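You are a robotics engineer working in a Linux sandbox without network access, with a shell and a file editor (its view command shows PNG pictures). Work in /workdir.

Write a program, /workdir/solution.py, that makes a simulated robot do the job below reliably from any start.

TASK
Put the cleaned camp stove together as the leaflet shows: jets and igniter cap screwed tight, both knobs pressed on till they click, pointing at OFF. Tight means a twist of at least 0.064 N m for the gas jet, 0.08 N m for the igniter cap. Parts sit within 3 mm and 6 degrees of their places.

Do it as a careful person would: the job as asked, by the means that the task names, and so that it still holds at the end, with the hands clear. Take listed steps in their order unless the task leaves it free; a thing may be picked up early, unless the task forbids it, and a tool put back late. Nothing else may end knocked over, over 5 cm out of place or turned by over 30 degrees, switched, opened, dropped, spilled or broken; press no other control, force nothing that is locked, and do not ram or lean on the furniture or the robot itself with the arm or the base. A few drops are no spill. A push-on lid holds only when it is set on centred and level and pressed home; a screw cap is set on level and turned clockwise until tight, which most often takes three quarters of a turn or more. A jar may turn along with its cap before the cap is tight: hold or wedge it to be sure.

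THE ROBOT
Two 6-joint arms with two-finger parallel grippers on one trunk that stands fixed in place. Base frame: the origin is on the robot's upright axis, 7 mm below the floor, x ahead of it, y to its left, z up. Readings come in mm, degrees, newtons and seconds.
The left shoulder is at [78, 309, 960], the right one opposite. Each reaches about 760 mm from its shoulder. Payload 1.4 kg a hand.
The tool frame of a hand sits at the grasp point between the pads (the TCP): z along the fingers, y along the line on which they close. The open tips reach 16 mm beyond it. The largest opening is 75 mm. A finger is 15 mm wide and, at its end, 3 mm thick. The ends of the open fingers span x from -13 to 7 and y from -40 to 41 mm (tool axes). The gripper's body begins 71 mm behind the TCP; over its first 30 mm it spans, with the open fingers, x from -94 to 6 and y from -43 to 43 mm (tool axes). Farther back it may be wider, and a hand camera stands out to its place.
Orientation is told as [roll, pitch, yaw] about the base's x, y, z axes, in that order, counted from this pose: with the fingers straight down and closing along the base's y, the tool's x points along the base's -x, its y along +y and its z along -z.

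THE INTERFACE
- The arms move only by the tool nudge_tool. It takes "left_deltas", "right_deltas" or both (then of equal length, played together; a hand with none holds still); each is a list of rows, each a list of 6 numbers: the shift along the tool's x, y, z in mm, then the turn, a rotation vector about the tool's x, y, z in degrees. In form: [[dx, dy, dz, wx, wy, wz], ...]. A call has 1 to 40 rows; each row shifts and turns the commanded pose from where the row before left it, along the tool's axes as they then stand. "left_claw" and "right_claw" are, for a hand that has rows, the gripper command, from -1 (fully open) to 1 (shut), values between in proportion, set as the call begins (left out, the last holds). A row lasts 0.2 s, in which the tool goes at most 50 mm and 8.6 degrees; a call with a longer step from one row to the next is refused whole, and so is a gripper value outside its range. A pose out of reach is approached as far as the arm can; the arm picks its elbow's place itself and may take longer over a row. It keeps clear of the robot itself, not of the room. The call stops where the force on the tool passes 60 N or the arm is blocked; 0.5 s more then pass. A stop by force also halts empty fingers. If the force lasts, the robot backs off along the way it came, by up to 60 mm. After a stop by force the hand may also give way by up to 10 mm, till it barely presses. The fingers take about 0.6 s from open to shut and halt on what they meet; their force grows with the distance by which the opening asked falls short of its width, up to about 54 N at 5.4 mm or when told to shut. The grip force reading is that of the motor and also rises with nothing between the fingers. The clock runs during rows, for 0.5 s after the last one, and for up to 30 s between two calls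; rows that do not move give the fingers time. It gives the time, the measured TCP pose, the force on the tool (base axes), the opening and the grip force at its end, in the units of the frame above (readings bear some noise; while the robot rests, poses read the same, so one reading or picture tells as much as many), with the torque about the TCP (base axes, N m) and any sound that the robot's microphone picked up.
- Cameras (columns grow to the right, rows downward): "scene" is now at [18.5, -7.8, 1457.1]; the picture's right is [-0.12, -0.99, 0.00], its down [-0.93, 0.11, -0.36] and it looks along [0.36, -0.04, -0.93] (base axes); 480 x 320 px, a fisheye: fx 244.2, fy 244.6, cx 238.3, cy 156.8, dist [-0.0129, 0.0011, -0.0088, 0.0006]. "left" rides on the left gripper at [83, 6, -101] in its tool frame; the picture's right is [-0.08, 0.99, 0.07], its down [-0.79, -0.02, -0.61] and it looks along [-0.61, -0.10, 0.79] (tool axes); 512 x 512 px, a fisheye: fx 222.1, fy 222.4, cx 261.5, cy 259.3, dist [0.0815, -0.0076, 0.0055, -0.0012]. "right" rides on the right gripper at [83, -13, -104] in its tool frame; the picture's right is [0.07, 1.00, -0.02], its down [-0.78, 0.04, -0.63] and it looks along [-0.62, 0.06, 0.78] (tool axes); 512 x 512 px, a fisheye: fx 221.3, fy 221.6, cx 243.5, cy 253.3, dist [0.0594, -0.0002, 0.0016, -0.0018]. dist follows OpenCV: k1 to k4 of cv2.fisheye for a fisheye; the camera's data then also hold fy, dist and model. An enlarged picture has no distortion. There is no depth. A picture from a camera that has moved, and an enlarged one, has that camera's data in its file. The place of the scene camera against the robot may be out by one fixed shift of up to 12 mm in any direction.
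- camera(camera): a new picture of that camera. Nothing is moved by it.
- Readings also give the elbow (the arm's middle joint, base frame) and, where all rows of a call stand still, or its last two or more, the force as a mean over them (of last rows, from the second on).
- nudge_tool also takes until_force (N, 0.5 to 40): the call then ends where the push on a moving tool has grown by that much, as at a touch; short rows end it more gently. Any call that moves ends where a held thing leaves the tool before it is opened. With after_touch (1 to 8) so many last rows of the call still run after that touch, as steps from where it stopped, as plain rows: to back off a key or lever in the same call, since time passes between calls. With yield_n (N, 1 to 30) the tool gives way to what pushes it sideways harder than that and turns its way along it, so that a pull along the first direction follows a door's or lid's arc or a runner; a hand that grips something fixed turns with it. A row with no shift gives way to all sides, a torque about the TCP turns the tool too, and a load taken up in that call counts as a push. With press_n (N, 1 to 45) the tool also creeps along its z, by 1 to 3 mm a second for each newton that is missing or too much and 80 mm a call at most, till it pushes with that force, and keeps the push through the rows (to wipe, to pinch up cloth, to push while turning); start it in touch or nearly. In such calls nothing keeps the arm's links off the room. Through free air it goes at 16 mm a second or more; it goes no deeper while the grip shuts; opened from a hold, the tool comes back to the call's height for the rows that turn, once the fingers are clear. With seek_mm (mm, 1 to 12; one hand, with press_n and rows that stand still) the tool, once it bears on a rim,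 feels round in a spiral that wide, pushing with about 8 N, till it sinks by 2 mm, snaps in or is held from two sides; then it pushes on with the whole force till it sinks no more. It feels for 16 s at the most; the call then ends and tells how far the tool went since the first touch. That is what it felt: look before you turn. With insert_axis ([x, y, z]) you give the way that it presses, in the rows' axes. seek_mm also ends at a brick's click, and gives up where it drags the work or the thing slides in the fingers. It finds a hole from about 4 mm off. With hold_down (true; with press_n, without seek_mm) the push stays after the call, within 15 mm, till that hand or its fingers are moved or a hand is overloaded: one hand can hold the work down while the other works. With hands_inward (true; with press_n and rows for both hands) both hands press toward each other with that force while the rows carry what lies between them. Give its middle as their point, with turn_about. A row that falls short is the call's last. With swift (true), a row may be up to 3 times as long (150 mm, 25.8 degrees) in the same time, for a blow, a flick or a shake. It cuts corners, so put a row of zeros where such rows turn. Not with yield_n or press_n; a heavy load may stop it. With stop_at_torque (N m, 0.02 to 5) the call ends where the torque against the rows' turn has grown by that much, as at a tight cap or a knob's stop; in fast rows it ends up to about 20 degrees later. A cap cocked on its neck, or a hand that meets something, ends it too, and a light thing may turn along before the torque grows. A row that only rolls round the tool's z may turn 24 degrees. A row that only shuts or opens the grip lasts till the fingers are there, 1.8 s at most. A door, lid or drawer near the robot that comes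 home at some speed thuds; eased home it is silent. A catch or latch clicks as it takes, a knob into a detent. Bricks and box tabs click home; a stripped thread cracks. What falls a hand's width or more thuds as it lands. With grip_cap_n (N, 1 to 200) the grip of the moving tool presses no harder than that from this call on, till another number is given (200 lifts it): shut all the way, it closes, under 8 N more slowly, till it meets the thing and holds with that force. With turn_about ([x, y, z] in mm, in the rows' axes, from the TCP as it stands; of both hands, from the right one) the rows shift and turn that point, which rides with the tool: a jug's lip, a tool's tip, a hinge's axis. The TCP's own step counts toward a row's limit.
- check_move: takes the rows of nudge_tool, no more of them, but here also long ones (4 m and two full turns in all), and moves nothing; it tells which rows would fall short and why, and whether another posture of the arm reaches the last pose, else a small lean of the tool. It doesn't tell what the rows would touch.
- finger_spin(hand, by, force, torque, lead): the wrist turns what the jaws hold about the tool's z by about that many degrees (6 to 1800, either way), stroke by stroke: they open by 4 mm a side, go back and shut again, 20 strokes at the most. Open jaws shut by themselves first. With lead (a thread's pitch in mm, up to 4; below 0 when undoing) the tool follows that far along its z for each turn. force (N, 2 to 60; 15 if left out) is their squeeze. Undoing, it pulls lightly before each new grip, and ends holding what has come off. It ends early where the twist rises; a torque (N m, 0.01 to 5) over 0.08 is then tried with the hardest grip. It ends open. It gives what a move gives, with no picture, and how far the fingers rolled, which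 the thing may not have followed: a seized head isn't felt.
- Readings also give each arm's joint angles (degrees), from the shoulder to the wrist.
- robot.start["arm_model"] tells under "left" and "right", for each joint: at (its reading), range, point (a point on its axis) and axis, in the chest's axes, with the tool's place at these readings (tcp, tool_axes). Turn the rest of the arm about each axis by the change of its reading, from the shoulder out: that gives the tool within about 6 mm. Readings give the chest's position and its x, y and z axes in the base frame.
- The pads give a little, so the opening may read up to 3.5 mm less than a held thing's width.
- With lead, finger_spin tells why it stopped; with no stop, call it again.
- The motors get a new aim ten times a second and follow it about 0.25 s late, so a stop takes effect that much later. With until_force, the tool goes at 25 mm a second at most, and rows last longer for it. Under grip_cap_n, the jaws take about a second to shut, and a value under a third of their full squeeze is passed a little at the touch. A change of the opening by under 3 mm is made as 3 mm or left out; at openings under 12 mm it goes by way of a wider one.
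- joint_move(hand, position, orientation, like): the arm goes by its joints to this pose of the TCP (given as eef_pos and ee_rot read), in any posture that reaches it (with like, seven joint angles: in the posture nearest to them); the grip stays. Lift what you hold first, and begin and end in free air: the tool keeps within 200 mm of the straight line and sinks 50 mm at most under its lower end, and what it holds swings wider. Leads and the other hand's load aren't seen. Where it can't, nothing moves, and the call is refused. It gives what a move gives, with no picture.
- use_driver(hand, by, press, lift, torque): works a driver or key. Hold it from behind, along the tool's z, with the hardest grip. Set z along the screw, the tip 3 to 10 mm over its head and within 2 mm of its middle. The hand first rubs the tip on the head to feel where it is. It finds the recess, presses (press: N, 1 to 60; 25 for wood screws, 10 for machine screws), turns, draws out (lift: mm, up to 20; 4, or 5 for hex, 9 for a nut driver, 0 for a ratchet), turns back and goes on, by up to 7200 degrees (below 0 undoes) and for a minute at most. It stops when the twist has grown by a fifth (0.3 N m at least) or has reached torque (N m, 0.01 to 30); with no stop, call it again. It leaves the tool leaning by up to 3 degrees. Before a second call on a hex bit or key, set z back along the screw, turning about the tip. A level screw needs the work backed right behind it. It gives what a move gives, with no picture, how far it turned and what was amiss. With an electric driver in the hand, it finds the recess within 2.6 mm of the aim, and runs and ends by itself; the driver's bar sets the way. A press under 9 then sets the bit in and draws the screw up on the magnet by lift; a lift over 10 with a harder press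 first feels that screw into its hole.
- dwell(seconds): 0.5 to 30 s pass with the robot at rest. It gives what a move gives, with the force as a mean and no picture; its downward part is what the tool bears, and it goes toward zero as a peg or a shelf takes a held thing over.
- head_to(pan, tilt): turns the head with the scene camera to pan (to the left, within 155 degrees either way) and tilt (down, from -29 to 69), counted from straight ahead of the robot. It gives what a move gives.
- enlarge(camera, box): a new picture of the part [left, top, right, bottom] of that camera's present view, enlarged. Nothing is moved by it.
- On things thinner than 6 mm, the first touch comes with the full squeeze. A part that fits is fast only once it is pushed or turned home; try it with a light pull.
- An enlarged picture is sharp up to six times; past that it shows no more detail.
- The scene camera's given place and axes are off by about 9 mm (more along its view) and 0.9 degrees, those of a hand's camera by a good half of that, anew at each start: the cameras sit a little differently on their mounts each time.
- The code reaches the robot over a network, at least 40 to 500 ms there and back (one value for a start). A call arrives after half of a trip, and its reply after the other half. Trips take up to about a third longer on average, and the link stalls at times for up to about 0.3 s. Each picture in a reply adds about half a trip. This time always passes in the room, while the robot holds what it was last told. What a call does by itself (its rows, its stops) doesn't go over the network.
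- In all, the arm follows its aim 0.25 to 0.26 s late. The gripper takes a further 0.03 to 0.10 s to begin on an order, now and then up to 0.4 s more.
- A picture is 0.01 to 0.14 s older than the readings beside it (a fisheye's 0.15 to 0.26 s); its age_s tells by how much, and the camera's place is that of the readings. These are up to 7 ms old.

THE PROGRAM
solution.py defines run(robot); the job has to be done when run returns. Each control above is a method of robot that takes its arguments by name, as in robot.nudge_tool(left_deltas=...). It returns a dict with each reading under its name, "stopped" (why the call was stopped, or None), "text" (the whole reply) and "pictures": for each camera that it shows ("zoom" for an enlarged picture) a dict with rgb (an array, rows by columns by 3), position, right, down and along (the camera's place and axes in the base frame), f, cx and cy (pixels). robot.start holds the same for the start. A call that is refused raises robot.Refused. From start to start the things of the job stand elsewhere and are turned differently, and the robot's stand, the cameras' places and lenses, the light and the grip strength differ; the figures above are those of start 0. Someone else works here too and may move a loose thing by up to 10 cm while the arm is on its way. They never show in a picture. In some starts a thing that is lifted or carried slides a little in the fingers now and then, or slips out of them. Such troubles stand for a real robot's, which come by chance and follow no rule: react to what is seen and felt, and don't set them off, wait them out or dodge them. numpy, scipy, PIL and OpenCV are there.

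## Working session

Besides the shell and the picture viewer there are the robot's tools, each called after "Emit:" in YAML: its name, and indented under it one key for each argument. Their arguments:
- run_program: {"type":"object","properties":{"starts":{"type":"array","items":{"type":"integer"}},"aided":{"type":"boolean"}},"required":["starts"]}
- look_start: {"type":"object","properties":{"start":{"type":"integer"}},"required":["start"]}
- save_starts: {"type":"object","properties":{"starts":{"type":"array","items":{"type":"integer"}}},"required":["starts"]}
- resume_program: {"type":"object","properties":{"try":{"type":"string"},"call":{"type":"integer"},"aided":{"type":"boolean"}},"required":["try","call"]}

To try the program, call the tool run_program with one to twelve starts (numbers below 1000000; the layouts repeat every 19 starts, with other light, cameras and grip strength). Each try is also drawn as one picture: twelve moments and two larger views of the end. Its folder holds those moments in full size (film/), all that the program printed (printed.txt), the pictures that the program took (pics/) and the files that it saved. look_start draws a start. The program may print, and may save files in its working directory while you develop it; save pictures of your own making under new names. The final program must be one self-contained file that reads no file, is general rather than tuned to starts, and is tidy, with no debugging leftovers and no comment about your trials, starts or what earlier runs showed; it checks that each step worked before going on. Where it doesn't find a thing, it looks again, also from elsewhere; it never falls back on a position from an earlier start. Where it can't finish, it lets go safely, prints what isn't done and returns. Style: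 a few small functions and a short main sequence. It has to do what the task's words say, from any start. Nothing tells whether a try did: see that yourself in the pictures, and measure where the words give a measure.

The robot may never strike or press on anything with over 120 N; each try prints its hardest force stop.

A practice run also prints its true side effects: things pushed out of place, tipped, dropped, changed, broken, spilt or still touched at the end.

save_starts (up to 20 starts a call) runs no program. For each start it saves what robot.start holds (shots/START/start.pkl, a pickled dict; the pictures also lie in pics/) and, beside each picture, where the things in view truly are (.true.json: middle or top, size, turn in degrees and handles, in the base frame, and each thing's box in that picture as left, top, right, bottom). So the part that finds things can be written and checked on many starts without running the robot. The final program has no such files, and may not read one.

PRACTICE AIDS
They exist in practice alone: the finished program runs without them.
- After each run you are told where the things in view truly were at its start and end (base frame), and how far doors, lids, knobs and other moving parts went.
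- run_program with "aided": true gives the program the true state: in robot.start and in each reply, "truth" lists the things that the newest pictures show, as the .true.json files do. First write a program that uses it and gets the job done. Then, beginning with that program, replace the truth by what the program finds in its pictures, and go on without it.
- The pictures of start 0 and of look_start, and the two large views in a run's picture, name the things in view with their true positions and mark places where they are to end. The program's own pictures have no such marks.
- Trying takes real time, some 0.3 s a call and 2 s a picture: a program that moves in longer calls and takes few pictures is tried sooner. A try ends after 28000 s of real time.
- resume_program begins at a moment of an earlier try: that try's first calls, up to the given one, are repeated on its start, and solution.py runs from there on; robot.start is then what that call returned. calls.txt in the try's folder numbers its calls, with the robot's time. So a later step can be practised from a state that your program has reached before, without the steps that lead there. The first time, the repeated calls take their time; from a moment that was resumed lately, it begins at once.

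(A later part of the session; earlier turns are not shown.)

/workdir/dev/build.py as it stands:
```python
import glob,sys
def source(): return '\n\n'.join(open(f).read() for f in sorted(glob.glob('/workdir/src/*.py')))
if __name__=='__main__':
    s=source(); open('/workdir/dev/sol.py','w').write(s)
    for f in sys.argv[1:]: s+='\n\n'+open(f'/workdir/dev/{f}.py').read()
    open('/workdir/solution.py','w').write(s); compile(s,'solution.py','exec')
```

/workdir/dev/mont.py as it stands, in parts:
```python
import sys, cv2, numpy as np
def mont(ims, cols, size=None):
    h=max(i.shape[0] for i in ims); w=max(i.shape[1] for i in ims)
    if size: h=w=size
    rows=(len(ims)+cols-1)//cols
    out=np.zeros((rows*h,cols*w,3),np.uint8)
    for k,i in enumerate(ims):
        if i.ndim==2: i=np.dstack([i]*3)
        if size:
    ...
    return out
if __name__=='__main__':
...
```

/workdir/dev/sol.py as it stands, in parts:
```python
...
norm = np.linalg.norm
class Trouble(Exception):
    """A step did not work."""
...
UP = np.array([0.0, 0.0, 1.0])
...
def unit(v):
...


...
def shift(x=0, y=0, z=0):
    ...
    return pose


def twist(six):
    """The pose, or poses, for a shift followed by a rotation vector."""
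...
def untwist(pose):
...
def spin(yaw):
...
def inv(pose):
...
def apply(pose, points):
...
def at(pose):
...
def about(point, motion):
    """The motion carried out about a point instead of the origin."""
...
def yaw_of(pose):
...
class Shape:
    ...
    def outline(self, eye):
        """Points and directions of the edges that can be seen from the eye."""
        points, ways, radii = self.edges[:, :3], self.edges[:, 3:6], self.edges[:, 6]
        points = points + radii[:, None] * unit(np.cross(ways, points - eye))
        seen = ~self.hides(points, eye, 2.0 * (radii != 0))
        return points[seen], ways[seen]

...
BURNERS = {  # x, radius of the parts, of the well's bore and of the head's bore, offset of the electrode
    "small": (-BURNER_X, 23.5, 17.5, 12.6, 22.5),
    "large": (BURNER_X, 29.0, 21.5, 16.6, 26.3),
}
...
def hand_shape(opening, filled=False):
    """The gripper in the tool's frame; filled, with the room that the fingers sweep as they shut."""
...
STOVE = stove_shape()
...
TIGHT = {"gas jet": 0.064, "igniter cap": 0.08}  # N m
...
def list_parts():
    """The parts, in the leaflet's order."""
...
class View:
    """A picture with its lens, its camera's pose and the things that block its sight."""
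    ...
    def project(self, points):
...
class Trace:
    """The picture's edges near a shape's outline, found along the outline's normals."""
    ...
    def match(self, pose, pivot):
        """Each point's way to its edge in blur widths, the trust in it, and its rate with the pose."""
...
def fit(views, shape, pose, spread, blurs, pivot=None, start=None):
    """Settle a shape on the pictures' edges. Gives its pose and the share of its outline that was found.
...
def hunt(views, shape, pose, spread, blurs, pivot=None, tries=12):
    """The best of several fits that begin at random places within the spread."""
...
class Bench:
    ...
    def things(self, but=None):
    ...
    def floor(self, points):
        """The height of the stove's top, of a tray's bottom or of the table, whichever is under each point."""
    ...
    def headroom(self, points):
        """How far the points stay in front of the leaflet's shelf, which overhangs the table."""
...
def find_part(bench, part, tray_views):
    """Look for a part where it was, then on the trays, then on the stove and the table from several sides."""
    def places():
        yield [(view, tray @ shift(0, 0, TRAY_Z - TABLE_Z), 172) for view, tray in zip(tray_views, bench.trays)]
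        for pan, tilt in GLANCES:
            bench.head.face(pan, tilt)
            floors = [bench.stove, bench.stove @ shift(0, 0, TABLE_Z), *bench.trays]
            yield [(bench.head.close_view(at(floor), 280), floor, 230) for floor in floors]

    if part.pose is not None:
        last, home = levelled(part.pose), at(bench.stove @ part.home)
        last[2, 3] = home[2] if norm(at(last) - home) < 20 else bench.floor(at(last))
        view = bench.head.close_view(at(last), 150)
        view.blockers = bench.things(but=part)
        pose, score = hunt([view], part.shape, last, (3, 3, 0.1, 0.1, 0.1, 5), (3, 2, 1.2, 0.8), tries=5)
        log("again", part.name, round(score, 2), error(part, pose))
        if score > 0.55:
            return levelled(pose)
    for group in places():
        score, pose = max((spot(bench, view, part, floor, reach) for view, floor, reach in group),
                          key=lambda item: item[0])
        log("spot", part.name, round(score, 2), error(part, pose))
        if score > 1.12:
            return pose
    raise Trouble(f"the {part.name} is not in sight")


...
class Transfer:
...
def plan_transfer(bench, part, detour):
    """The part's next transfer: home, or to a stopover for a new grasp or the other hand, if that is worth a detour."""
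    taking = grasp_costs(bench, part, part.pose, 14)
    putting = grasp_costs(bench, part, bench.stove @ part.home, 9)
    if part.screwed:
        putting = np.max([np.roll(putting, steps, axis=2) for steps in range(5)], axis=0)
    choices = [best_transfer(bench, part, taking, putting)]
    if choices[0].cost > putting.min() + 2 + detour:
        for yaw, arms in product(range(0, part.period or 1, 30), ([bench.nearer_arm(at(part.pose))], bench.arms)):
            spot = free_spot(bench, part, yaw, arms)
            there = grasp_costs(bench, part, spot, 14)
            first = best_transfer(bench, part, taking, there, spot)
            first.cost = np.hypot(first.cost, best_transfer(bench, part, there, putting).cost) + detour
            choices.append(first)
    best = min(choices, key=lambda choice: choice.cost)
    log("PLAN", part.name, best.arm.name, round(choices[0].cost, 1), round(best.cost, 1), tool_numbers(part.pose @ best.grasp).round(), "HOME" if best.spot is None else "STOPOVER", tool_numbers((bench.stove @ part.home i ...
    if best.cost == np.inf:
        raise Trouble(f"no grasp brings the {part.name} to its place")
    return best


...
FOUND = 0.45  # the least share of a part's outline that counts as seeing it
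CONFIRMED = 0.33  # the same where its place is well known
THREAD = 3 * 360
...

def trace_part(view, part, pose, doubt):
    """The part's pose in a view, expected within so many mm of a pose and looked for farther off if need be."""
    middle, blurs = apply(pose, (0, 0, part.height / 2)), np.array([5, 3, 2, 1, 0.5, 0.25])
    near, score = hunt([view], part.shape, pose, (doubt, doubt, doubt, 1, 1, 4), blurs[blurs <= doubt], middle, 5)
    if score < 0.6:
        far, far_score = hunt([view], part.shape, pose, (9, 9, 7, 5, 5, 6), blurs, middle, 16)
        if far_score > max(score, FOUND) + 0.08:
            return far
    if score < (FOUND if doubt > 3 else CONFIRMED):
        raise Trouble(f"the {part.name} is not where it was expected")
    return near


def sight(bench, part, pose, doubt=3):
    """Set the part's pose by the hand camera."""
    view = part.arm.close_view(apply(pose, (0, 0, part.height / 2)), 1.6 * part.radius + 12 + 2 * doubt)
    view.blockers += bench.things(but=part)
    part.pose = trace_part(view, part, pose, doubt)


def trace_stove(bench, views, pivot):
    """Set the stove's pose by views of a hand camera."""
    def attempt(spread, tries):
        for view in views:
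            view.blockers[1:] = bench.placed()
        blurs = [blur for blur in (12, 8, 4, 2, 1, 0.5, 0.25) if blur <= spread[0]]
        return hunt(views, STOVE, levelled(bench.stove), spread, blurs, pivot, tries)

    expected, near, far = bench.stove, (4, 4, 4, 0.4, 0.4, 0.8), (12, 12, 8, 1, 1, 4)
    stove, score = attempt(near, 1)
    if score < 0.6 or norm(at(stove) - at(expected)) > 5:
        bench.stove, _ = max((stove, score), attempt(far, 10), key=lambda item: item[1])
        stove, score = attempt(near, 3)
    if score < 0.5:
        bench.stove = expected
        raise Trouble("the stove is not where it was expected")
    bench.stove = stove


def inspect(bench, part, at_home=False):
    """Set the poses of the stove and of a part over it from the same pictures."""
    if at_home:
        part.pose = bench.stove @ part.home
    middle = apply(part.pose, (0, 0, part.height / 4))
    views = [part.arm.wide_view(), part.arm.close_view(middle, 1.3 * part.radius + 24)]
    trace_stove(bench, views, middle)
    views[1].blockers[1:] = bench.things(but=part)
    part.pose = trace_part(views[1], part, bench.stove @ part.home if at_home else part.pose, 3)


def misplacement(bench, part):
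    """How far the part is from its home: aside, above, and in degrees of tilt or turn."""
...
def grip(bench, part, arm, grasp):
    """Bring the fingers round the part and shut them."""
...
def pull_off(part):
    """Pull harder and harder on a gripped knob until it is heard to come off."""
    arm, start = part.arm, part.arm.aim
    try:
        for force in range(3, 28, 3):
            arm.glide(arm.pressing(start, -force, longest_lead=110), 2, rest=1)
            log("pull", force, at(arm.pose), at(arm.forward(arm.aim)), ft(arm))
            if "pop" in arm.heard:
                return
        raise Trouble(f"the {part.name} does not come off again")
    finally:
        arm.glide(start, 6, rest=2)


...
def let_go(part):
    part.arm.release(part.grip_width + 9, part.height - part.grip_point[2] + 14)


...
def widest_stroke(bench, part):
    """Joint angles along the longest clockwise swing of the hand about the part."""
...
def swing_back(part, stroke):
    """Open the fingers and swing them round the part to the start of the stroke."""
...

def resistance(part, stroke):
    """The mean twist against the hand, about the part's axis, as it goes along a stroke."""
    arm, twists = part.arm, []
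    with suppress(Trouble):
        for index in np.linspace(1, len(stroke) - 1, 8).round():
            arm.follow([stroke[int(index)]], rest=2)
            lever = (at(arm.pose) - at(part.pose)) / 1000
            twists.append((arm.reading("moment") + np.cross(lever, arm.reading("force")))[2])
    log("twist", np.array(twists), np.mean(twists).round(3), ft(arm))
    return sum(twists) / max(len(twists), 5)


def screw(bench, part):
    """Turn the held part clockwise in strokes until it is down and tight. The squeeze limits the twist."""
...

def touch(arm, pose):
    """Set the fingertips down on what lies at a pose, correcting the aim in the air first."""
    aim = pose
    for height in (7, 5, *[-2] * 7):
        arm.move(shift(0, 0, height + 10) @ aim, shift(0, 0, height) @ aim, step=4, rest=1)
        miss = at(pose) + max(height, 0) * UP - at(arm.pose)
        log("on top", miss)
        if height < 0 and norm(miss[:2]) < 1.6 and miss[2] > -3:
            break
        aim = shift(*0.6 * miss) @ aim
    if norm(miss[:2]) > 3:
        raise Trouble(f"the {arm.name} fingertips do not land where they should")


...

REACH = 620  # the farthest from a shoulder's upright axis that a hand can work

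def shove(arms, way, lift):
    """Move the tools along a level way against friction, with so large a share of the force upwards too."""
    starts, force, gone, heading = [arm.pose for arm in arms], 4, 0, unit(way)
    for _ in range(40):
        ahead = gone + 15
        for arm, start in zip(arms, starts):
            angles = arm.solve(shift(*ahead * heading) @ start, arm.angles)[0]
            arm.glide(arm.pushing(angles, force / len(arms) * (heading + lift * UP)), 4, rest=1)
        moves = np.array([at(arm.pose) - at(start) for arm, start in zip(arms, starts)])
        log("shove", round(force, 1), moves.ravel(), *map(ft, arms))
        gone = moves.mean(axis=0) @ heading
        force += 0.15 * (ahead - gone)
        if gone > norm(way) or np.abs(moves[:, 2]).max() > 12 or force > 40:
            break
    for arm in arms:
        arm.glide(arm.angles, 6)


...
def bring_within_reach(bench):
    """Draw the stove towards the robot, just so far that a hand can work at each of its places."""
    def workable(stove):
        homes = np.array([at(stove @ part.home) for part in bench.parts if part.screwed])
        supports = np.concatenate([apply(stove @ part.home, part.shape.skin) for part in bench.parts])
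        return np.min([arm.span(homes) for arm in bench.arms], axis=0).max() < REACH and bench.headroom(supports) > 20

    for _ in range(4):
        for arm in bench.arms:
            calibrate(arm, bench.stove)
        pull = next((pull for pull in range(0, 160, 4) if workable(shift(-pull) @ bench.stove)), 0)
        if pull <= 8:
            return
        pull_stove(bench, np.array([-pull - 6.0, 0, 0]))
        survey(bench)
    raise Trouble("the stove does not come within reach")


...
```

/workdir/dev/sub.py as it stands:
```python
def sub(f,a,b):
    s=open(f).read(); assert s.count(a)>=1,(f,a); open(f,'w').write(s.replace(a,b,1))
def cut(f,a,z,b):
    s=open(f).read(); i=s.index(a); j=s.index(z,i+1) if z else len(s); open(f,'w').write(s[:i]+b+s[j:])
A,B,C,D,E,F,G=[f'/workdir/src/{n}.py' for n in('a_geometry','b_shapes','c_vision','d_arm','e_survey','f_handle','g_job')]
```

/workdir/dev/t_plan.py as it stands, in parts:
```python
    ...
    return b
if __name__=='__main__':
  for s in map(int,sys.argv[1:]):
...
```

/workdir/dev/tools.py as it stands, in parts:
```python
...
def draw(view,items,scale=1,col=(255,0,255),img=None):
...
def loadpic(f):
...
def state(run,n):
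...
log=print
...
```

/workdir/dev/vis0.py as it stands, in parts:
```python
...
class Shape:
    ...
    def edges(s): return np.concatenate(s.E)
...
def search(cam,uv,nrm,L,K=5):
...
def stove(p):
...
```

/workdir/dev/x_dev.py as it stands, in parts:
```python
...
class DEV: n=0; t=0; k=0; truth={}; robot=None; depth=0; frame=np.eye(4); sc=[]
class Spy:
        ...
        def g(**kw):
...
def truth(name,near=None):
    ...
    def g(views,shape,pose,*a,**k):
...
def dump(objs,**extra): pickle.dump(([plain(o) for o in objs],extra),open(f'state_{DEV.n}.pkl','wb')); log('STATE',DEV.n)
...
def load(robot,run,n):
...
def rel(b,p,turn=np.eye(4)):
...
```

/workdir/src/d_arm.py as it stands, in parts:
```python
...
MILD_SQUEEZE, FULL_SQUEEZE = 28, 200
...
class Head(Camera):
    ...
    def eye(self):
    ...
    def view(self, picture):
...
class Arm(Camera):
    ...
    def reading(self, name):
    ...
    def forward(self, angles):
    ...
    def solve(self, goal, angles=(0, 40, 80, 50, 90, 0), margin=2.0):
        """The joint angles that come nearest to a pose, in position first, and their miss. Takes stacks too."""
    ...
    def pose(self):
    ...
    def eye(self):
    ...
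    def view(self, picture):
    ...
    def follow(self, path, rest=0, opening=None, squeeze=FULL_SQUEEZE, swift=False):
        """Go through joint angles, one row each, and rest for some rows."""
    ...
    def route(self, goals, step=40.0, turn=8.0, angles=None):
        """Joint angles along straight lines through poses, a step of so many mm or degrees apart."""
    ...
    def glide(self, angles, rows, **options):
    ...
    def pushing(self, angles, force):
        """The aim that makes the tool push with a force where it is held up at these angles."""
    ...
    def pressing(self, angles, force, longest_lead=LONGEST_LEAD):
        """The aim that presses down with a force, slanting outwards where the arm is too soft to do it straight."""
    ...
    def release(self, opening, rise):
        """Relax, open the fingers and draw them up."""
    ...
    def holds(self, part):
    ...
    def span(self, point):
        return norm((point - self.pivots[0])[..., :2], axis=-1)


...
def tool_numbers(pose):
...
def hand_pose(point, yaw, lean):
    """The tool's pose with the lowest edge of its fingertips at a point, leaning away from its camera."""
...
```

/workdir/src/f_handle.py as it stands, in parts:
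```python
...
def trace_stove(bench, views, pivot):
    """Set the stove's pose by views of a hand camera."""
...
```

View /tmp/m.png

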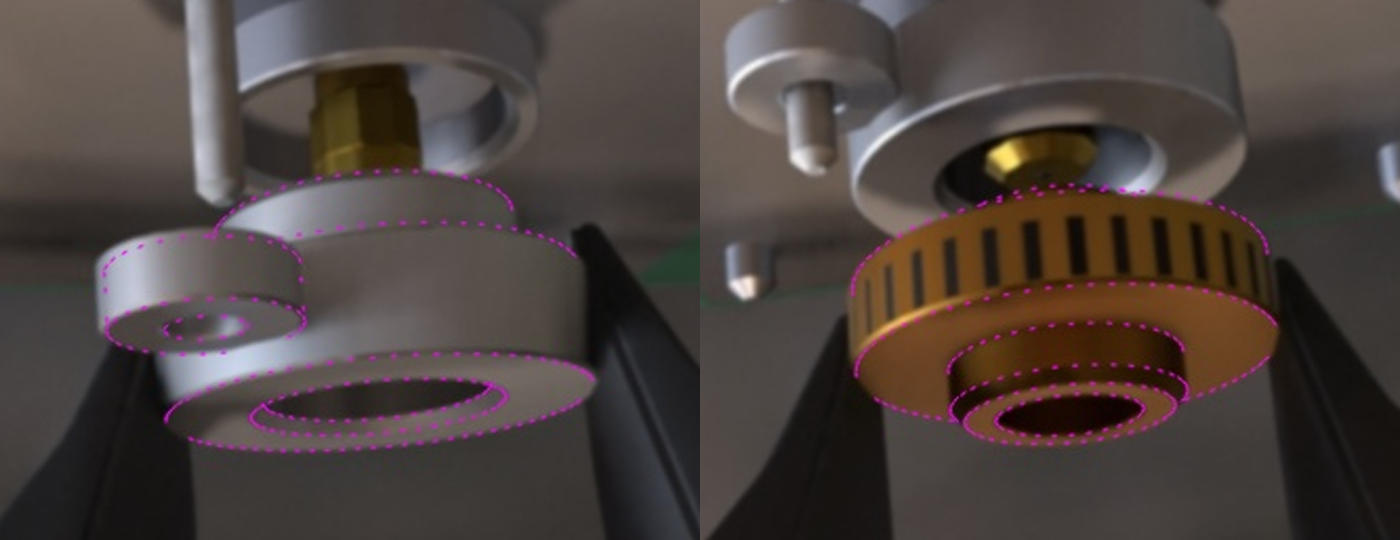

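```bash
cd /workdir/dev && nproc && cat > t_data.py <<'E'
from tools import *
import re,os
D=[]
for d in sorted(glob.glob('/workdir/runs/03[68]*')):
    for l in open(d+'/log.txt'):
        m=re.search(r'STATE (\d+)',l)
        if m: st=int(m[1]); b=None
        m=re.search(r'PLAN (.*) (left|right) .*HOME \[(.*?)\]',l)
        if m: name,an=m[1],m[2]; lean=-float(m[3].split()[4]); cnt=0
        m=re.search(r'^\[(\d+).*(hover|lowered|LEFT).*gap \[(.*?)\] true \[(.*?)\]',l)
        if not m: continue
        cnt+=1; f=f'{d}/pics/{int(m[1]):03d}_zoom.png'
        if not os.path.exists(f) or (cnt>2 and m[2]!='LEFT'): continue
        b=b or state(os.path.basename(d),st); p=[q for q in b.parts if q.name==name][0]; arm=b.arms[an=='right']
        pic=loadpic(f); arm.reply=dict(arm.reply); arm.reply[an+'_opening']=p.grip_width+(9 if m[2]=='LEFT' else -1.3)
        v=arm.view(pic); g=np.array(m[3].split(),float); t=np.array(m[4].split(),float)
        P=arm.pose@inv(hand_pose(p.grip_point,0,lean))
        if m[2]=='LEFT': P=shift(0,0,-(p.height-p.grip_point[2]+14))@P
        P=shift(*at(P))@spin(yaw_of(b.stove))
        P,s=hunt([v],p.shape,P,(5,5,5,1,1,3),(5,3,2,1,.5,.25),apply(P,(0,0,p.height/2)),8)
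        b.stove=shift(*at(P))@spin(yaw_of(b.stove))@shift(*-g[:3])@inv(p.home); v.blockers+=b.things(but=p)
        for _ in range(2): P,s=fit([v],p.shape,P,(3,3,3,1,1,3),(1,.5,.25),apply(P,(0,0,p.height/2)))
        e=b.stove[:3,:3]@np.r_[g[:2]-t[:2],0]; ray=unit(at(P)-at(v.pose)); depth=(e@ray)/(ray[:2]@ray[:2])
        if s>.5: D.append(dict(name=name,f=f,stage=m[2],lean=lean,eye=v.pose,hand=arm.pose,opening=arm.opening,old=P,true=shift(*-depth*ray)@P,stove=b.stove,done=[q.name for q in b.parts if q.done],s=s))
pickle.dump(D,open('held.pkl','wb'))
import collections; print(collections.Counter((x['name'].split()[-1],x['stage']) for x in D))
E
time python3 t_data.py
```

```text
2
Counter({('cap', 'LEFT'): 4, ('jet', 'lowered'): 4, ('knob', 'LEFT'): 4, ('cap', 'hover'): 2, ('head', 'lowered'): 2, ('head', 'LEFT'): 2, ('head', 'hover'): 2, ('knob', 'lowered'): 2, ('cap', 'lowered'): 1, ('ring', 'lowered'): 1, ('jet', 'hover'): 1})
real	1m7.598s
user	1m5.999s
sys	0m0.457s
```

```bash
cd /workdir && python3 - <<'E'
import json,glob
seen={}
for f in glob.glob('shots/*/pics/*scene*.true.json'):
    t=json.load(open(f)); t=t if isinstance(t,list) else t.get('things',t)
    for x in t: seen.setdefault(x['name'],set()).add(tuple(x['size']))
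for k,v in seen.items():
    if any(w in k for w in('burner','ring','gas','igniter','support','stove')): print(k,list(v)[:4])
E
```

```text
camp stove [(330.0, 233.0, 76.0)]
small burner head [(55.0, 55.0, 21.0)]
small flame ring [(47.0, 47.0, 22.0)]
small burner cap [(47.0, 47.0, 16.0)]
pan support [(130.0, 130.0, 54.0)]
large burner head [(64.0, 64.0, 21.0)]
large flame ring [(58.0, 58.0, 22.0)]
large burner cap [(58.0, 58.0, 16.0)]
gas knob [(34.0, 34.0, 27.0)]
igniter cap [(26.0, 26.0, 20.0)]
gas jet [(14.0, 14.0, 16.0)]
```

```bash
cd /workdir && dev/R 038_start47 130 205 150 | grep "PLAN\|lowered\|twist\|tight\|LEFT\|stroke\|TEXT" | sed 's/ F \[.*//'; echo; dev/R 038_start45 400 470 150 | grep "lowered\|twist\|tight\|LEFT\|stroke\|TEXT" | sed 's/ F \[.*//'; echo;  dev/R 038_start43 385 490 150 | grep "PLAN\|lowered\|twist\|tight\|LEFT\|stroke\|TEXT" | sed 's/ F \[.*//; s/; the comm.*//'
```

```text
[131 t281] twist [0.18 0.3 0.18 0.25 0.33 0.21 0.28 0.31] 0.254
[133 t281] tight 200 gap [-0.2 0.5 -0.1 0.3 0. -0.1] true [0.7 0.3 -0.2 166.] sc [0.57 0.69]
[137 t290] LEFT small gas jet gap [-0.3 0.6 -0.3 0.2 -0.1 -0.3] true [0.7 0.3 -0.2 166.] sc [0.6 0.69]
[137 t290] PLAN large gas jet right 3.7 3.7 [465. -157. 790. 0. -25. 19.] HOME [442. 35. 841. -1. -25. 60.]
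[154 t328] lowered gap [0. -0.6 2.9 -0.8 -0. -0.4] true [-0.3 0.1 2.8 -23.] sc [0.53 0.65]
[155 t336] stroke 16 [443.87 32.06 839.48 -0.24 -35.14 119.32] [435.36 40.82 839.5 0.29 -34.97 -30.98]
[178 t411] twist [0.06 0.05 0.07 -0. 0.05 0.02 0.05 0.04] 0.041
[188 t432] TEXT nudge_tool stopped in row 5 (right hand): the held thing left the tool; the commanded pose is now the measured one
[189 t433] twist [0.19 0.14 0.17 0.09 0.17 0.18 0.04] 0.141
[198 t452] TEXT nudge_tool stopped in row 6 (right hand): the held thing left the tool; the commanded pose is now the measured one
[199 t453] twist [0.16 0.3 0.26 0.21 0.32 0.2] 0.242
[201 t453] tight 200 gap [-0.6 -3. -0.6 -0. -0. -0.1] true [0.7 0.1 -0.2 -12.] sc [0.58 0.58]
[205 t464] LEFT large gas jet gap [0.2 -0.1 0.3 -0. 0.2 0.1] true [0.7 0.1 -0.2 18.] sc [0.58 0.65]
[205 t464] PLAN small burner head left inf 15.2 [473. 325. 789. 0. 0. -80.] STOPOVER [460. 293. 789. 0. 0. 50.]

[402 t821] lowered gap [0.3 0.6 -0.5 0.1 -0. -0.1] true [0.3 -0.1 0. 0.] sc [0.7 0.66]
[406 t828] LEFT small pan support gap [0.4 0.2 -0.9 0.1 -0.2 -0.3] true [1.3 -0.2 0. 0.] sc [0.71 0.67]
[424 t857] lowered gap [-0.5 0.6 5.9 0.2 -0.2 0.] true [0.3 -0.7 6. 96.] sc [0.72 0.69]
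[425 t861] stroke 20 [469.42 121.4 821.6 0.15 0.11 75.67] [469.22 120.84 821.6 -0.12 -0.13 -114.33]
[446 t935] twist [0.04 0.03 0.02 0.02 0.03 0.01 0.01 0.] 0.019
[452 t948] TEXT nudge_tool stopped in row 5 (left hand): the held thing left the tool; the commanded pose is now the measured one
[453 t948] twist [0.37 0.27 0.07] 0.236
[460 t962] TEXT nudge_tool stopped in row 6 (left hand): the held thing left the tool; the commanded pose is now the measured one
[461 t963] twist [0.79 1.04 1.08 0.55] 0.862
[463 t963] tight 200 gap [0.5 0.5 -0.4 -0.1 -0.1 -0.] true [0.3 -0.7 0. 99.] sc [0.68 0.65]
[467 t969] LEFT igniter cap gap [0.1 0.4 -0.3 0.1 -0.2 -0.] true [0.3 -0.7 0. 99.] sc [0.69 0.63]

[385 t643] lowered gap [2.3 -0.9 8.9 0.2 -0.1 -0.4] true [2.1 -1.3 9. 110.] sc [0.67 0.66]
[391 t649] lowered gap [-0.3 0.5 6.2 0.3 0.1 -0.2] true [0. 0.6 7. 107.] sc [0.64 0.66]
[392 t652] stroke 20 [425.62 -65.33 837.4 0.23 -9.75 48.59] [427.91 -63.15 837.39 -0.19 -10.28 -141.34]
[413 t721] twist [0.06 -0.01 0.03 0. 0.03 0. -0.02 0.06] 0.02
[420 t734] TEXT nudge_tool stopped in row 1 (left hand): the held thing left the tool
[421 t735] twist [0.41 0.24 0.35 -0.02] 0.244
[423 t735] tight 28 gap [0.1 1.1 0.1 -0.1 -0. -0.] true [0. 0.6 1. 107.] sc [0.65 0.62]
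[427 t739] LEFT igniter cap gap [1.5 1.7 1.8 0. -0.2 0.] true [0. 0.6 1. 107.] sc [0.6 0.63]
[442 t749] PLAN igniter cap right 1.3 1.3 [427. -66. 837. 0. 0. -1.] HOME [425. -66. 837. 0. 0. 19.]
[455 t773] stroke 20 [424.16 -66.02 837. 0. -0. 128.67] [424.5 -66.52 837. -0. -0. -61.33]
[457 t781] TEXT nudge_tool stopped in row 19 (right hand): the held thing left the tool
[460 t790] TEXT nudge_tool stopped in row 16 (right hand): the held thing left the tool
[469 t824] TEXT nudge_tool stopped in row 16 (right hand): the held thing left the tool
[479 t841] twist [0.03 0.02 -0.02 0.03 -0.02 0.02 0.01 0.02] 0.011
[487 t858] TEXT nudge_tool stopped in row 5 (right hand): the held thing left the tool
[488 t858] twist [0.2 0.45 0.42 0.42 0.25] 0.347
[490 t858] tight 28 gap [-0.8 0.2 0.1 0. -0. 0.4] true [0. 0.6 1. 107.] sc [0.65 0.67]
```

```bash
cd /workdir && PYTHONPATH=dev python3 - <<'E'
from sub import *
# tangent
sub(B,'''        points = points + radii[:, None] * unit(np.cross(ways, points - eye))
''','''        aside = np.cross(ways, points - eye)
        points = points + radii[:, None] * unit(aside + radii[:, None] * unit(np.cross(ways, aside)))
''')
# screwing
cut(F,'def resistance(part, stroke):','def touch(','''def run_down(bench, part):
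    """Start the held part on its thread and spin it most of the way down."""
    arm = part.arm
    start = arm.route([about(at(part.pose), spin(-yaw)) @ arm.pose for yaw in range(5, 41, 5)], angles=arm.angles)
    with suppress(Trouble):
        arm.follow(arm.pushing(start, -3 * UP))
    stroke = widest_stroke(bench, part)
    log("stroke", len(stroke), tool_numbers(arm.forward(stroke[0])), tool_numbers(arm.forward(stroke[-1])))
    for steps_left in range((THREAD - 60) // 10, 3, 1 - len(stroke)):
        with suppress(Trouble):
            swing_back(part, stroke)
            arm.follow([arm.aim] * 4 + [*stroke[1:steps_left + 1]], opening=0, squeeze=MILD_SQUEEZE, swift=True)


def twists_along(part, stroke, limit=np.inf):
    """The twists against the hand, about the part's axis, along a stroke that ends where they pass a limit."""
    arm, twists = part.arm, []
    offs = [apply(inv(arm.forward(stroke[0])), at(arm.pose))[0]]  # dev
    for angles in stroke[2::2]:
        arm.follow([angles], rest=2)
        lever = (at(arm.pose) - at(part.pose)) / 1000
        twists.append((arm.reading("moment") + np.cross(lever, arm.reading("force")))[2])
        offs.append(apply(inv(arm.forward(angles)), at(arm.pose))[0])  # dev
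        if len(twists) > 1 and np.mean(twists[-2:]) > limit:
            break
    log("twist", np.array(twists), "off", np.round(offs), arm.opening)
    return twists


def tighten(bench, part):
    """Turn the part on until the fingers slip on it with enough twist, in more than one fresh grip."""
    arm, needed = part.arm, TIGHT[part.kind]
    stroke, felt = widest_stroke(bench, part), [0] * 6
    swing_back(part, stroke)
    friction = np.mean(twists_along(part, stroke[:13]))
    for _ in range(14 + THREAD // (10 * len(stroke))):
        with suppress(Trouble):
            swing_back(part, stroke)
            inspect(bench, part, at_home=True)
            down, stroke = misplacement(bench, part)[1] < 1.2, widest_stroke(bench, part)
            log("tight", rel(bench, part))
            swing_back(part, stroke)
            arm.follow([], rest=4, opening=0, squeeze=6000 * needed / part.radius)
            felt += twists_along(part, stroke, friction + 0.7 * needed)
            if down and arm.holds(part) and min(np.median(felt[-6:]), np.mean(felt[-2:])) > friction + needed:
                return
    raise Trouble(f"the {part.name} does not get tight")


''')
sub(G,'''    if part.screwed:
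        screw(bench, part)
''','''    if part.screwed and loose:
        run_down(bench, part)
    if part.screwed:
        tighten(bench, part)
''')
# knob yaw
cut(F,'def trace_part(','def sight(','''def trace_part(view, part, pose, doubt, turn):
    """The part's pose in a view, expected within so many mm and degrees of a pose, else looked for farther off."""
    middle, blurs = apply(pose, (0, 0, part.height / 2)), np.array([5, 3, 2, 1, 0.5, 0.25])
    near, score = hunt([view], part.shape, pose, (doubt, doubt, doubt, 1, 1, turn), blurs[blurs <= doubt], middle, 5)
    if score < 0.6:
        spread = (9, 9, 7, 5, 5, 25 if part.kind == "gas knob" else 6)
        far, far_score = hunt([view], part.shape, pose, spread, blurs, middle, 20)
        if far_score > max(score, FOUND) + 0.08:
            return far
    if score < (FOUND if doubt > 3 else CONFIRMED):
        raise Trouble(f"the {part.name} is not where it was expected")
    return near


''')
sub(F,'trace_part(view, part, pose, doubt)\n','trace_part(view, part, pose, doubt, 0.7 * doubt)\n')
sub(F,'''    part.pose = trace_part(views[1], part, bench.stove @ part.home if at_home else part.pose, 3)
''','''    turn = 8 if at_home and part.kind == "gas knob" else 2
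    DEV.keep(bench, part, views, at_home)  # dev
    part.pose = trace_part(views[1], part, bench.stove @ part.home if at_home else part.pose, 3, turn)
''')
sub(F,'''    if score < 0.5:
        bench.stove = expected''','''    if score < 0.46:
        bench.stove = expected''')
sub(F,'''    part.arm.release(part.grip_width + 9, part.height - part.grip_point[2] + 14)''','''    """Open the fingers and raise them over the part; over a knob so far that the camera sees its arrow."""
    part.arm.release(part.grip_width + 9, part.height - part.grip_point[2] + (36 if part.kind == "gas knob" else 14))''')
sub(F,'range(3, 28, 3):\n            arm.glide(arm.pressing(start, -force, longest_lead=110)','range(3, 31, 3):\n            arm.glide(arm.pressing(start, -force, longest_lead=180)')
sub(E,'''        last[2, 3] = home[2] if norm(at(last) - home) < 20 else bench.floor(at(last))
''','''        last[:3, 3] = home if norm(at(last) - home) < 25 else (*last[:2, 3], bench.floor(at(last)))
''')
# pull
sub(D,'''        return norm((point - self.pivots[0])[..., :2], axis=-1)''','''        return norm((point - apply(self.base, self.pivots[0]))[..., :2], axis=-1)''')
sub(G,'''        ahead = gone + 15
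''','''        ahead = min(gone + 15, norm(way) + 2)
''')
sub(G,'''        if gone > norm(way) or''','''        if gone > norm(way) - 2 or''')
cut(G,'    def workable(stove):','    for _ in range(4):','''    def workable(stove):
        spans = [min(arm.span(at(stove @ part.home)) for arm in bench.arms) + 14 * part.screwed for part in bench.parts]
        skins = np.concatenate([apply(stove @ part.home, part.shape.skin) for part in bench.parts])
        return max(spans) < REACH and bench.headroom(skins) > 20

''')
sub(G,'REACH = 620 ','REACH = 635 ')
sub(G,'''range(0, 160, 4) if workable''','''range(0, 160, 2) if workable''')
sub(G,'if pull <= 8:','if pull <= 6:')
sub(G,'np.array([-pull - 6.0, 0, 0])','np.array([-pull - 2.0, 0, 0])')
s=open('dev/x_dev.py').read()
s+='''
def keep(b,p,views,at_home):
    T=truth(p.kind,at(p.pose)); S=truth('camp stove')
    if T is None or S is None: return
    os.makedirs('keep',exist_ok=True)
    pickle.dump(dict(name=p.name,at_home=at_home,pose=p.pose,stove=b.stove,true=inv(S@p.home)@T,hand=p.arm.pose,opening=p.arm.opening,done=[q.name for q in b.parts if q.done],trays=b.trays,
      views=[(v.pose,{**v.picture,'rgb':cv2.imencode('.png',np.uint8(v.picture['rgb']))[1]}) for v in views]),open(f'keep/{DEV.n:04d}.pkl','wb'))
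DEV.keep=keep
_vi=View.__init__
def _init(s,picture,*a): _vi(s,picture,*a); s.picture=picture
View.__init__=_init
'''
open('dev/x_dev.py','w').write(s)
E
df -h /workdir | tail -1; cd dev; cat > t_x.py <<'E'
from tools import *
D=pickle.load(open('held.pkl','rb')); P={p.name:p for p in list_parts()}; ims=[]
for x in D:
    p=P[x['name']]; v=View(loadpic(x['f']),x['eye'],[(hand_shape(round(x['opening'],1)),x['hand']),(STOVE,x['stove'])])
    Q=x['old']
    for _ in range(3): Q,s=fit([v],p.shape,Q,(3,3,3,1,1,2),(1,.5,.25),apply(Q,(0,0,p.height/2)))
    ray=unit(at(Q)-at(v.pose))
    print(x['name'],x['stage'],x['lean'],'old %.1f %.2f new %.1f %.2f'%((at(x['old'])-at(x['true']))@ray,x['s'],(at(Q)-at(x['true']))@ray,s))
    if 'head' in p.name or 'ring' in p.name:
        im=draw(v,[(p.shape,Q)],1.6); c=(v.project(apply(Q,[(0,0,12)]))[0]*1.6).astype(int); ims.append(cv2.getRectSubPix(im,(660,380),tuple(map(float,c))))
cv2.imwrite('/tmp/m.png',np.vstack([np.hstack(ims[i:i+2]) for i in (0,2,5)]))
E
python3 t_x.py
```

```text
/dev/vda        252G  8.8G   73G  11% /
large burner cap hover 30.0 old 1.1 0.69 new 1.1 0.69
large burner cap lowered 30.0 old -1.7 0.64 new 0.8 0.69
large burner head lowered 25.0 old 1.5 0.50 new 1.3 0.49
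small burner cap LEFT 40.0 old 2.0 0.51 new 2.2 0.51
large gas jet lowered 40.0 old 0.7 0.62 new 1.0 0.50
small burner head LEFT 20.0 old 1.9 0.57 new 1.9 0.57
small gas knob LEFT 40.0 old -0.8 0.52 new -1.7 0.54
large burner head LEFT 35.0 old 3.2 0.60 new 3.4 0.60
small gas knob LEFT 10.0 old -2.8 0.70 new -2.6 0.69
igniter cap LEFT 15.0 old 1.5 0.67 new 1.1 0.68
small gas jet lowered 40.0 old 0.5 0.51 new 1.6 0.49
large gas knob LEFT 15.0 old -0.3 0.73 new 0.0 0.73
small gas jet lowered 30.0 old 0.8 0.68 new 0.9 0.68
large burner cap hover 10.0 old 1.5 0.57 new 1.3 0.59
small burner head hover 40.0 old 4.3 0.59 new 5.0 0.58
small burner head lowered 40.0 old 3.1 0.61 new 2.7 0.60
small burner cap LEFT 40.0 old -0.7 0.50 new -1.3 0.51
large flame ring lowered 35.0 old 1.8 0.52 new 1.9 0.37
igniter cap LEFT 8.0 old 2.8 0.61 new 2.5 0.62
large gas knob lowered 40.0 old -1.1 0.62 new -0.9 0.62
large gas knob LEFT 40.0 old 1.4 0.51 new 3.9 0.50
large gas knob lowered 0.0 old -0.2 0.65 new 0.1 0.65
small gas jet hover 40.0 old -0.5 0.69 new -0.1 0.69
small gas jet lowered 40.0 old 0.1 0.66 new 0.1 0.66
large burner head hover 40.0 old 4.3 0.60 new 4.2 0.60
```

View /tmp/m.png

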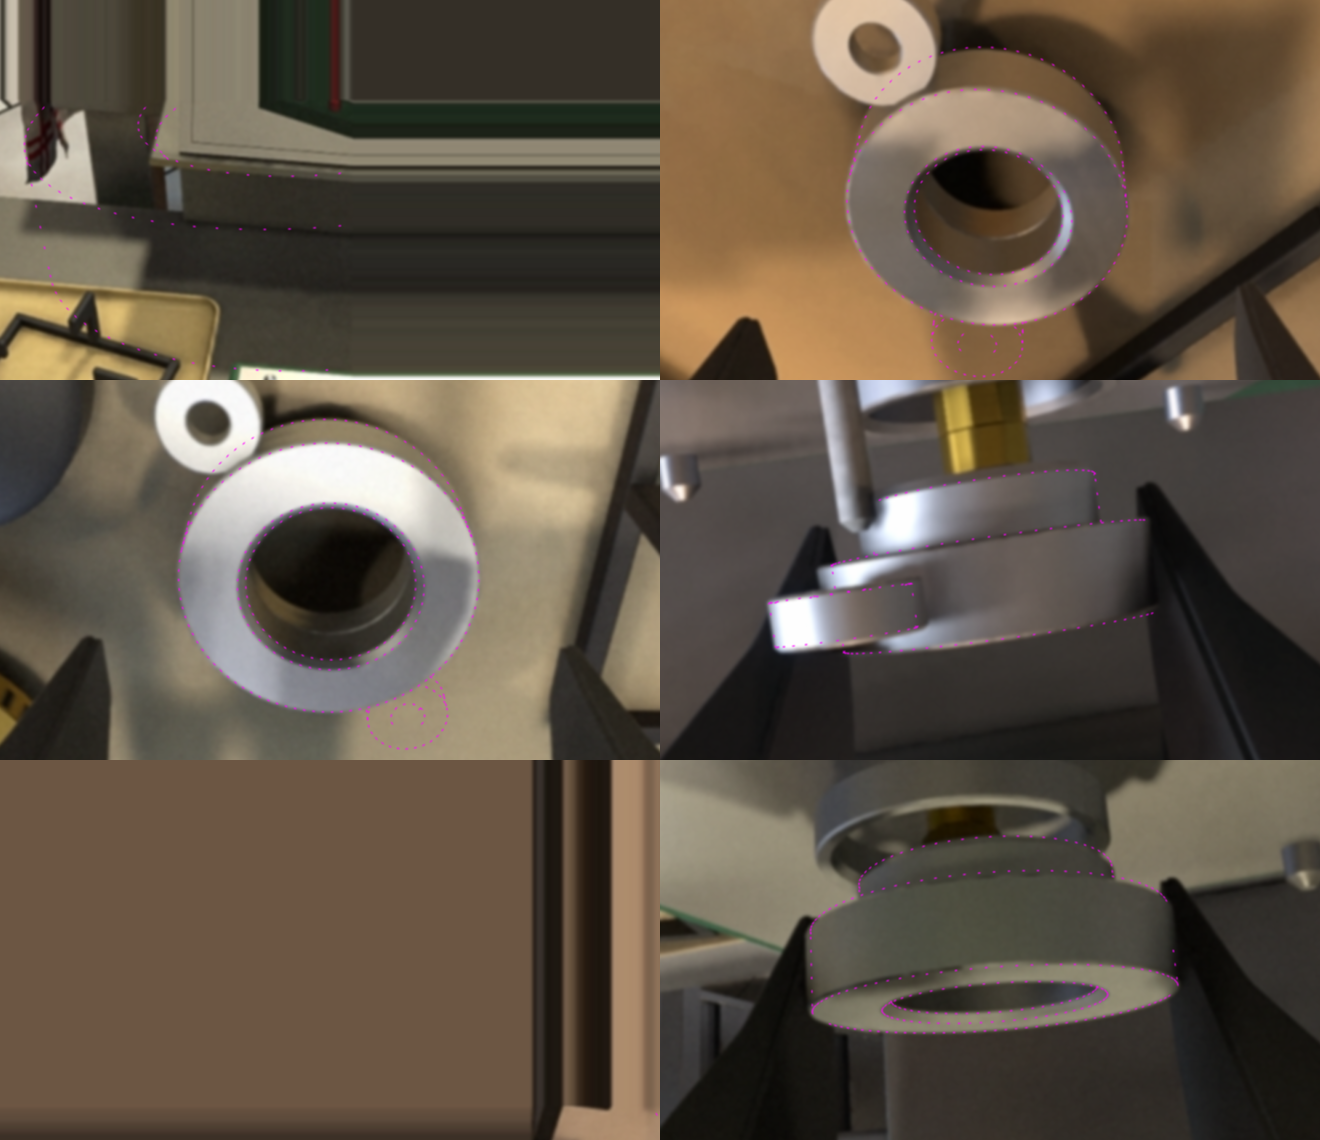

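```bash
cd /workdir && ls runs/038_start42/pics | grep png | sed 's/.png//' | tr '\n' ' ' | cut -c1-400; echo; ls runs/038_start42/pics | grep -c png; ls runs/038_start42/pics | tail -2; grep -c "camera\|enlarge" runs/038_start42/calls.txt; head -16 runs/038_start42/calls.txt | tr '\n' ';'; python3 - <<'E'
import re,glob,numpy as np
R={}
for f in sorted(glob.glob('/workdir/runs/03[68]*/log.txt')):
    for l in open(f):
        m=re.search(r'PLAN (.*) (left|right) ',l)
        if m: n=m[1]
        m=re.search(r'\] held (\S+)',l)
        if m: R.setdefault(n,[]).append(float(m[1]))
print()
for k,v in R.items(): print(k,np.percentile(v,[0,50,100]))
E
```

```text
000_left 000_right 000_scene 007_scene 008_zoom 009_zoom 010_zoom 011_zoom 012_zoom 013_zoom 014_zoom 017_left 019_left 022_left 024_left 027_left 029_left 032_left 036_right 038_right 041_right 043_right 045_right 048_right 050_right 056_left 073_scene 074_zoom 075_zoom 076_zoom 077_zoom 078_zoom 079_zoom 080_zoom 081_zoom 082_zoom 083_zoom 084_zoom 086_zoom 087_zoom 088_zoom 089_zoom 090_zoom 09

268
747_zoom.json
747_zoom.png
265
1 0.8 s joint_move;2 1.7 s joint_move;3 4.3 s nudge_tool;4 5.6 s nudge_tool;5 7.0 s head_to;6 7.1 s camera;7 7.3 s enlarge;8 8.4 s enlarge;9 9.7 s enlarge;10 10.4 s enlarge;11 11.1 s enlarge;12 11.8 s enlarge;13 12.0 s enlarge;14 32.0 s nudge_tool;15 32.4 s camera;16 36.5 s nudge_tool;
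small gas jet [12.5 12.6 13. ]
large gas jet [12.5 12.7 13. ]
small burner head [45.  45.4 46.1]
large burner head [56.1 56.5 57.1]
small flame ring [44.4 45.  46. ]
large flame ring [56.  56.8 57.2]
small burner cap [45.2 45.6 46.1]
large burner cap [56.2  56.75 57.3 ]
small pan support [5.5 5.8 6. ]
large pan support [5.5 5.8 5.9]
igniter cap [24.6  24.95 25.2 ]
small gas knob [32.  32.8 33.3]
large gas knob [32.1 32.5 33.3]
```

```bash
cd /workdir && sed -i '/DEV.keep(/d' src/f_handle.py && python3 - <<'E'
s=open('/workdir/dev/x_dev.py').read(); open('/workdir/dev/x_dev.py','w').write(s[:s.index('\ndef keep(')])
E
cd dev && cat >> tools.py <<'E'

def picmap(d):
    fs=sorted((f for f in glob.glob(d+'/pics/*.png') if '/000_' not in f),key=lambda f:int(f.split('/')[-1].split('_')[0]))
    return dict(zip([int(l.split()[0]) for l in open(d+'/calls.txt') if 'camera' in l or 'enlarge' in l],fs))
E
cat > t_data.py <<'E'
from tools import *
import re,os
from multiprocessing import Pool
def one(d):
    D=[]; pm=picmap(d)
    for l in open(d+'/log.txt'):
        m=re.search(r'STATE (\d+)',l)
        if m: b=state(os.path.basename(d),int(m[1]))
        m=re.search(r'PLAN (.*) (left|right) .*HOME \[(.*?)\]',l)
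        if m: name,an=m[1],m[2]; lean=-float(m[3].split()[4]); cnt=0
        m=re.search(r'^\[(\d+).*(hover|lowered|LEFT|RESTS).*gap \[(.*?)\] true \[(.*?)\]',l)
        if not m: continue
        cnt+=1; n=int(m[1]); off=m[2] in('LEFT','RESTS')
        if cnt>2 and not off or 'support' in name: continue
        p=[q for q in b.parts if q.name==name][0]; arm=b.arms[an=='right']
        arm.reply=dict(arm.reply); arm.reply[an+'_opening']=p.grip_width+(9 if off else -1.3)
        vs=[arm.view(loadpic(pm[k])) for k in(n-1,n)]; g=np.array(m[3].split(),float); t=np.array(m[4].split(),float)
        if np.abs(g[3:5]).max()>2: continue
        try:
            for _ in range(2):
                p.pose=b.stove@p.home@twist(g); trace_stove(b,vs,at(p.pose))
        except Trouble: continue
        D.append(dict(name=name,f=pm[n],fw=pm[n-1],stage=m[2],lean=lean,eye=vs[1].pose,eyew=vs[0].pose,hand=arm.pose,opening=arm.opening,g=g,t=t,stove=b.stove,done=[q.name for q in b.parts if q.done]))
    return D
D=sum(Pool(2).map(one,sorted(glob.glob('/workdir/runs/03[68]*'))),[])
pickle.dump(D,open('held.pkl','wb')); print(len(D))
E
time OMP_NUM_THREADS=1 python3 t_data.py
```

```text
Still running in the background as job /tmp/bash_jobs.1000/b0dc774ea06f (pid 9320).
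```

```bash
cd /workdir/dev && cat /tmp/bash_jobs.1000/b0dc774ea06f/stdout && cat > t_prof.py <<'E'
from tools import *
from multiprocessing import Pool
D=pickle.load(open('held.pkl','rb')); P={p.name:p for p in list_parts()}
def setup(x):
    p=P[x['name']]; v=View(loadpic(x['f']),x['eye'],[(hand_shape(round(x['opening'],1)),x['hand']),(STOVE,x['stove'])]+[(P[n].shape,x['stove']@P[n].home) for n in x['done']])
    est=x['stove']@p.home@twist(x['g']); ray=unit(apply(est,(0,0,p.height/2))-at(v.pose)); e=x['stove'][:3,:3]@np.r_[x['g'][:2]-x['t'][:2],0]
    return p,v,shift(*-(e@ray)/(ray[:2]@ray[:2])*ray)@est,ray
def study(name):
    X=[setup(x) for x in D if name in x['name'] and x['stage']=='hover'][:24]+[setup(x) for x in D if name in x['name'] and x['stage']=='LEFT'][:12]
    el=BURNERS[name.split()[0]][4] if 'head' in name else 999
    def groups(pts):
        re_=norm(pts[:,:2]-el,axis=1); ear=(re_<9.6)&(pts[:,2]>12)&(pts[:,2]<19)&((np.abs(re_-9)<.01)|(np.abs(re_-3.8)<.01)); q=pts[:,:2]-el*ear[:,None]; r=norm(q,axis=1)
        return [(int(e),round(a,1),round(z,2)) for e,a,z in zip(ear,r,pts[:,2])],np.c_[unit(q),0*r]
    sh=X[0][0].shape; circles=sorted(set(groups(sh.edges[sh.edges[:,6]==0,:3])[0])); keys=circles+sorted({(e,r,-1) for e,r,z in circles}); d=np.zeros((len(keys),2)); poses=[x[2] for x in X]
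    for blur in (.6,.5,.4,.3,.25,.25,.25,.25):
        H=np.eye(d.size)*4; g=-4*d.ravel(); keep=[]; cnt=np.zeros(len(keys)); tr=np.zeros(len(keys))
        for (p,v,T,ray),Q in zip(X,poses):
            t=Trace(v,sh,Q,blur); ks,rad=groups(t.points); i=np.array([keys.index(k) if k in keys else keys.index((k[0],k[1],-1)) for k in ks])
            t.points=t.points+rad*d[i,:1]+UP*d[i,1:]; piv=apply(Q,(0,0,10)); gap,w,rate=t.match(Q,piv)
            B=np.zeros((len(i),d.size)); B[np.arange(len(i)),2*i]=((rad@Q[:3,:3].T)*rate[:,:3]).sum(1); B[np.arange(len(i)),2*i+1]=rate[:,:3]@Q[:3,2]
            K=np.diag([.1,.1,.1,4,4,1.]); K[:3,:3]+=200*np.outer(ray,ray); c=untwist(about(-piv,Q@inv(T)))
            A=np.linalg.inv((rate.T*w)@rate+K); a=(rate.T*w)@gap-K@c; C=(rate.T*w)@B
            H+=(B.T*w)@B-C.T@A@C; g+=(B.T*w)@gap-C.T@A@a; keep.append((A,a,C,piv)); np.add.at(cnt,i,1); np.add.at(tr,i,w)
        s=np.linalg.solve(H,g); d+=1.2*s.reshape(-1,2)
        poses=[about(piv,twist(1.2*A@(a-C@s)))@Q for (A,a,C,piv),Q in zip(keep,poses)]
    return name+'\n'+'\n'.join(f'  {k[0]} r{k[1]:5.1f} z{k[2]:5.1f}  dr {x[0]:5.2f} dz {x[1]:5.2f} n {n/len(X):.0f} trust {w/n:.2f}' for k,x,n,w in zip(keys,d,cnt,tr) if n>len(X)/2)
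if __name__=='__main__':
    print(*Pool(2).map(study,sys.argv[1:]),sep='\n')
E
time OMP_NUM_THREADS=1 python3 t_prof.py 'small burner head' 'large burner head' 'small flame ring' 'large flame ring' 'gas jet' 'igniter' 'large burner cap'
```

```text
757multiprocessing.pool.RemoteTraceback: 
"""
Traceback (most recent call last):
  File "/workdir/dev/t_prof.py", line 18, in study
    t=Trace(v,sh,Q,blur); ks,rad=groups(t.points); i=np.array([keys.index(k) if k in keys else keys.index((k[0],k[1],-1)) for k in ks])
                                                                                               ~~~~~~~~~~^^^^^^^^^^^^^^^^
ValueError: (0, np.float64(6.9), -1) is not in list
"""

The above exception was the direct cause of the following exception:

Traceback (most recent call last):
  File "/workdir/dev/t_prof.py", line 28, in <module>
    print(*Pool(2).map(study,sys.argv[1:]),sep='\n')
           ~~~~~~~~~~~^^^^^^^^^^^^^^^^^^^^
ValueError: (0, np.float64(6.9), -1) is not in list

real	0m7.202s
user	0m12.853s
sys	0m0.541s
```

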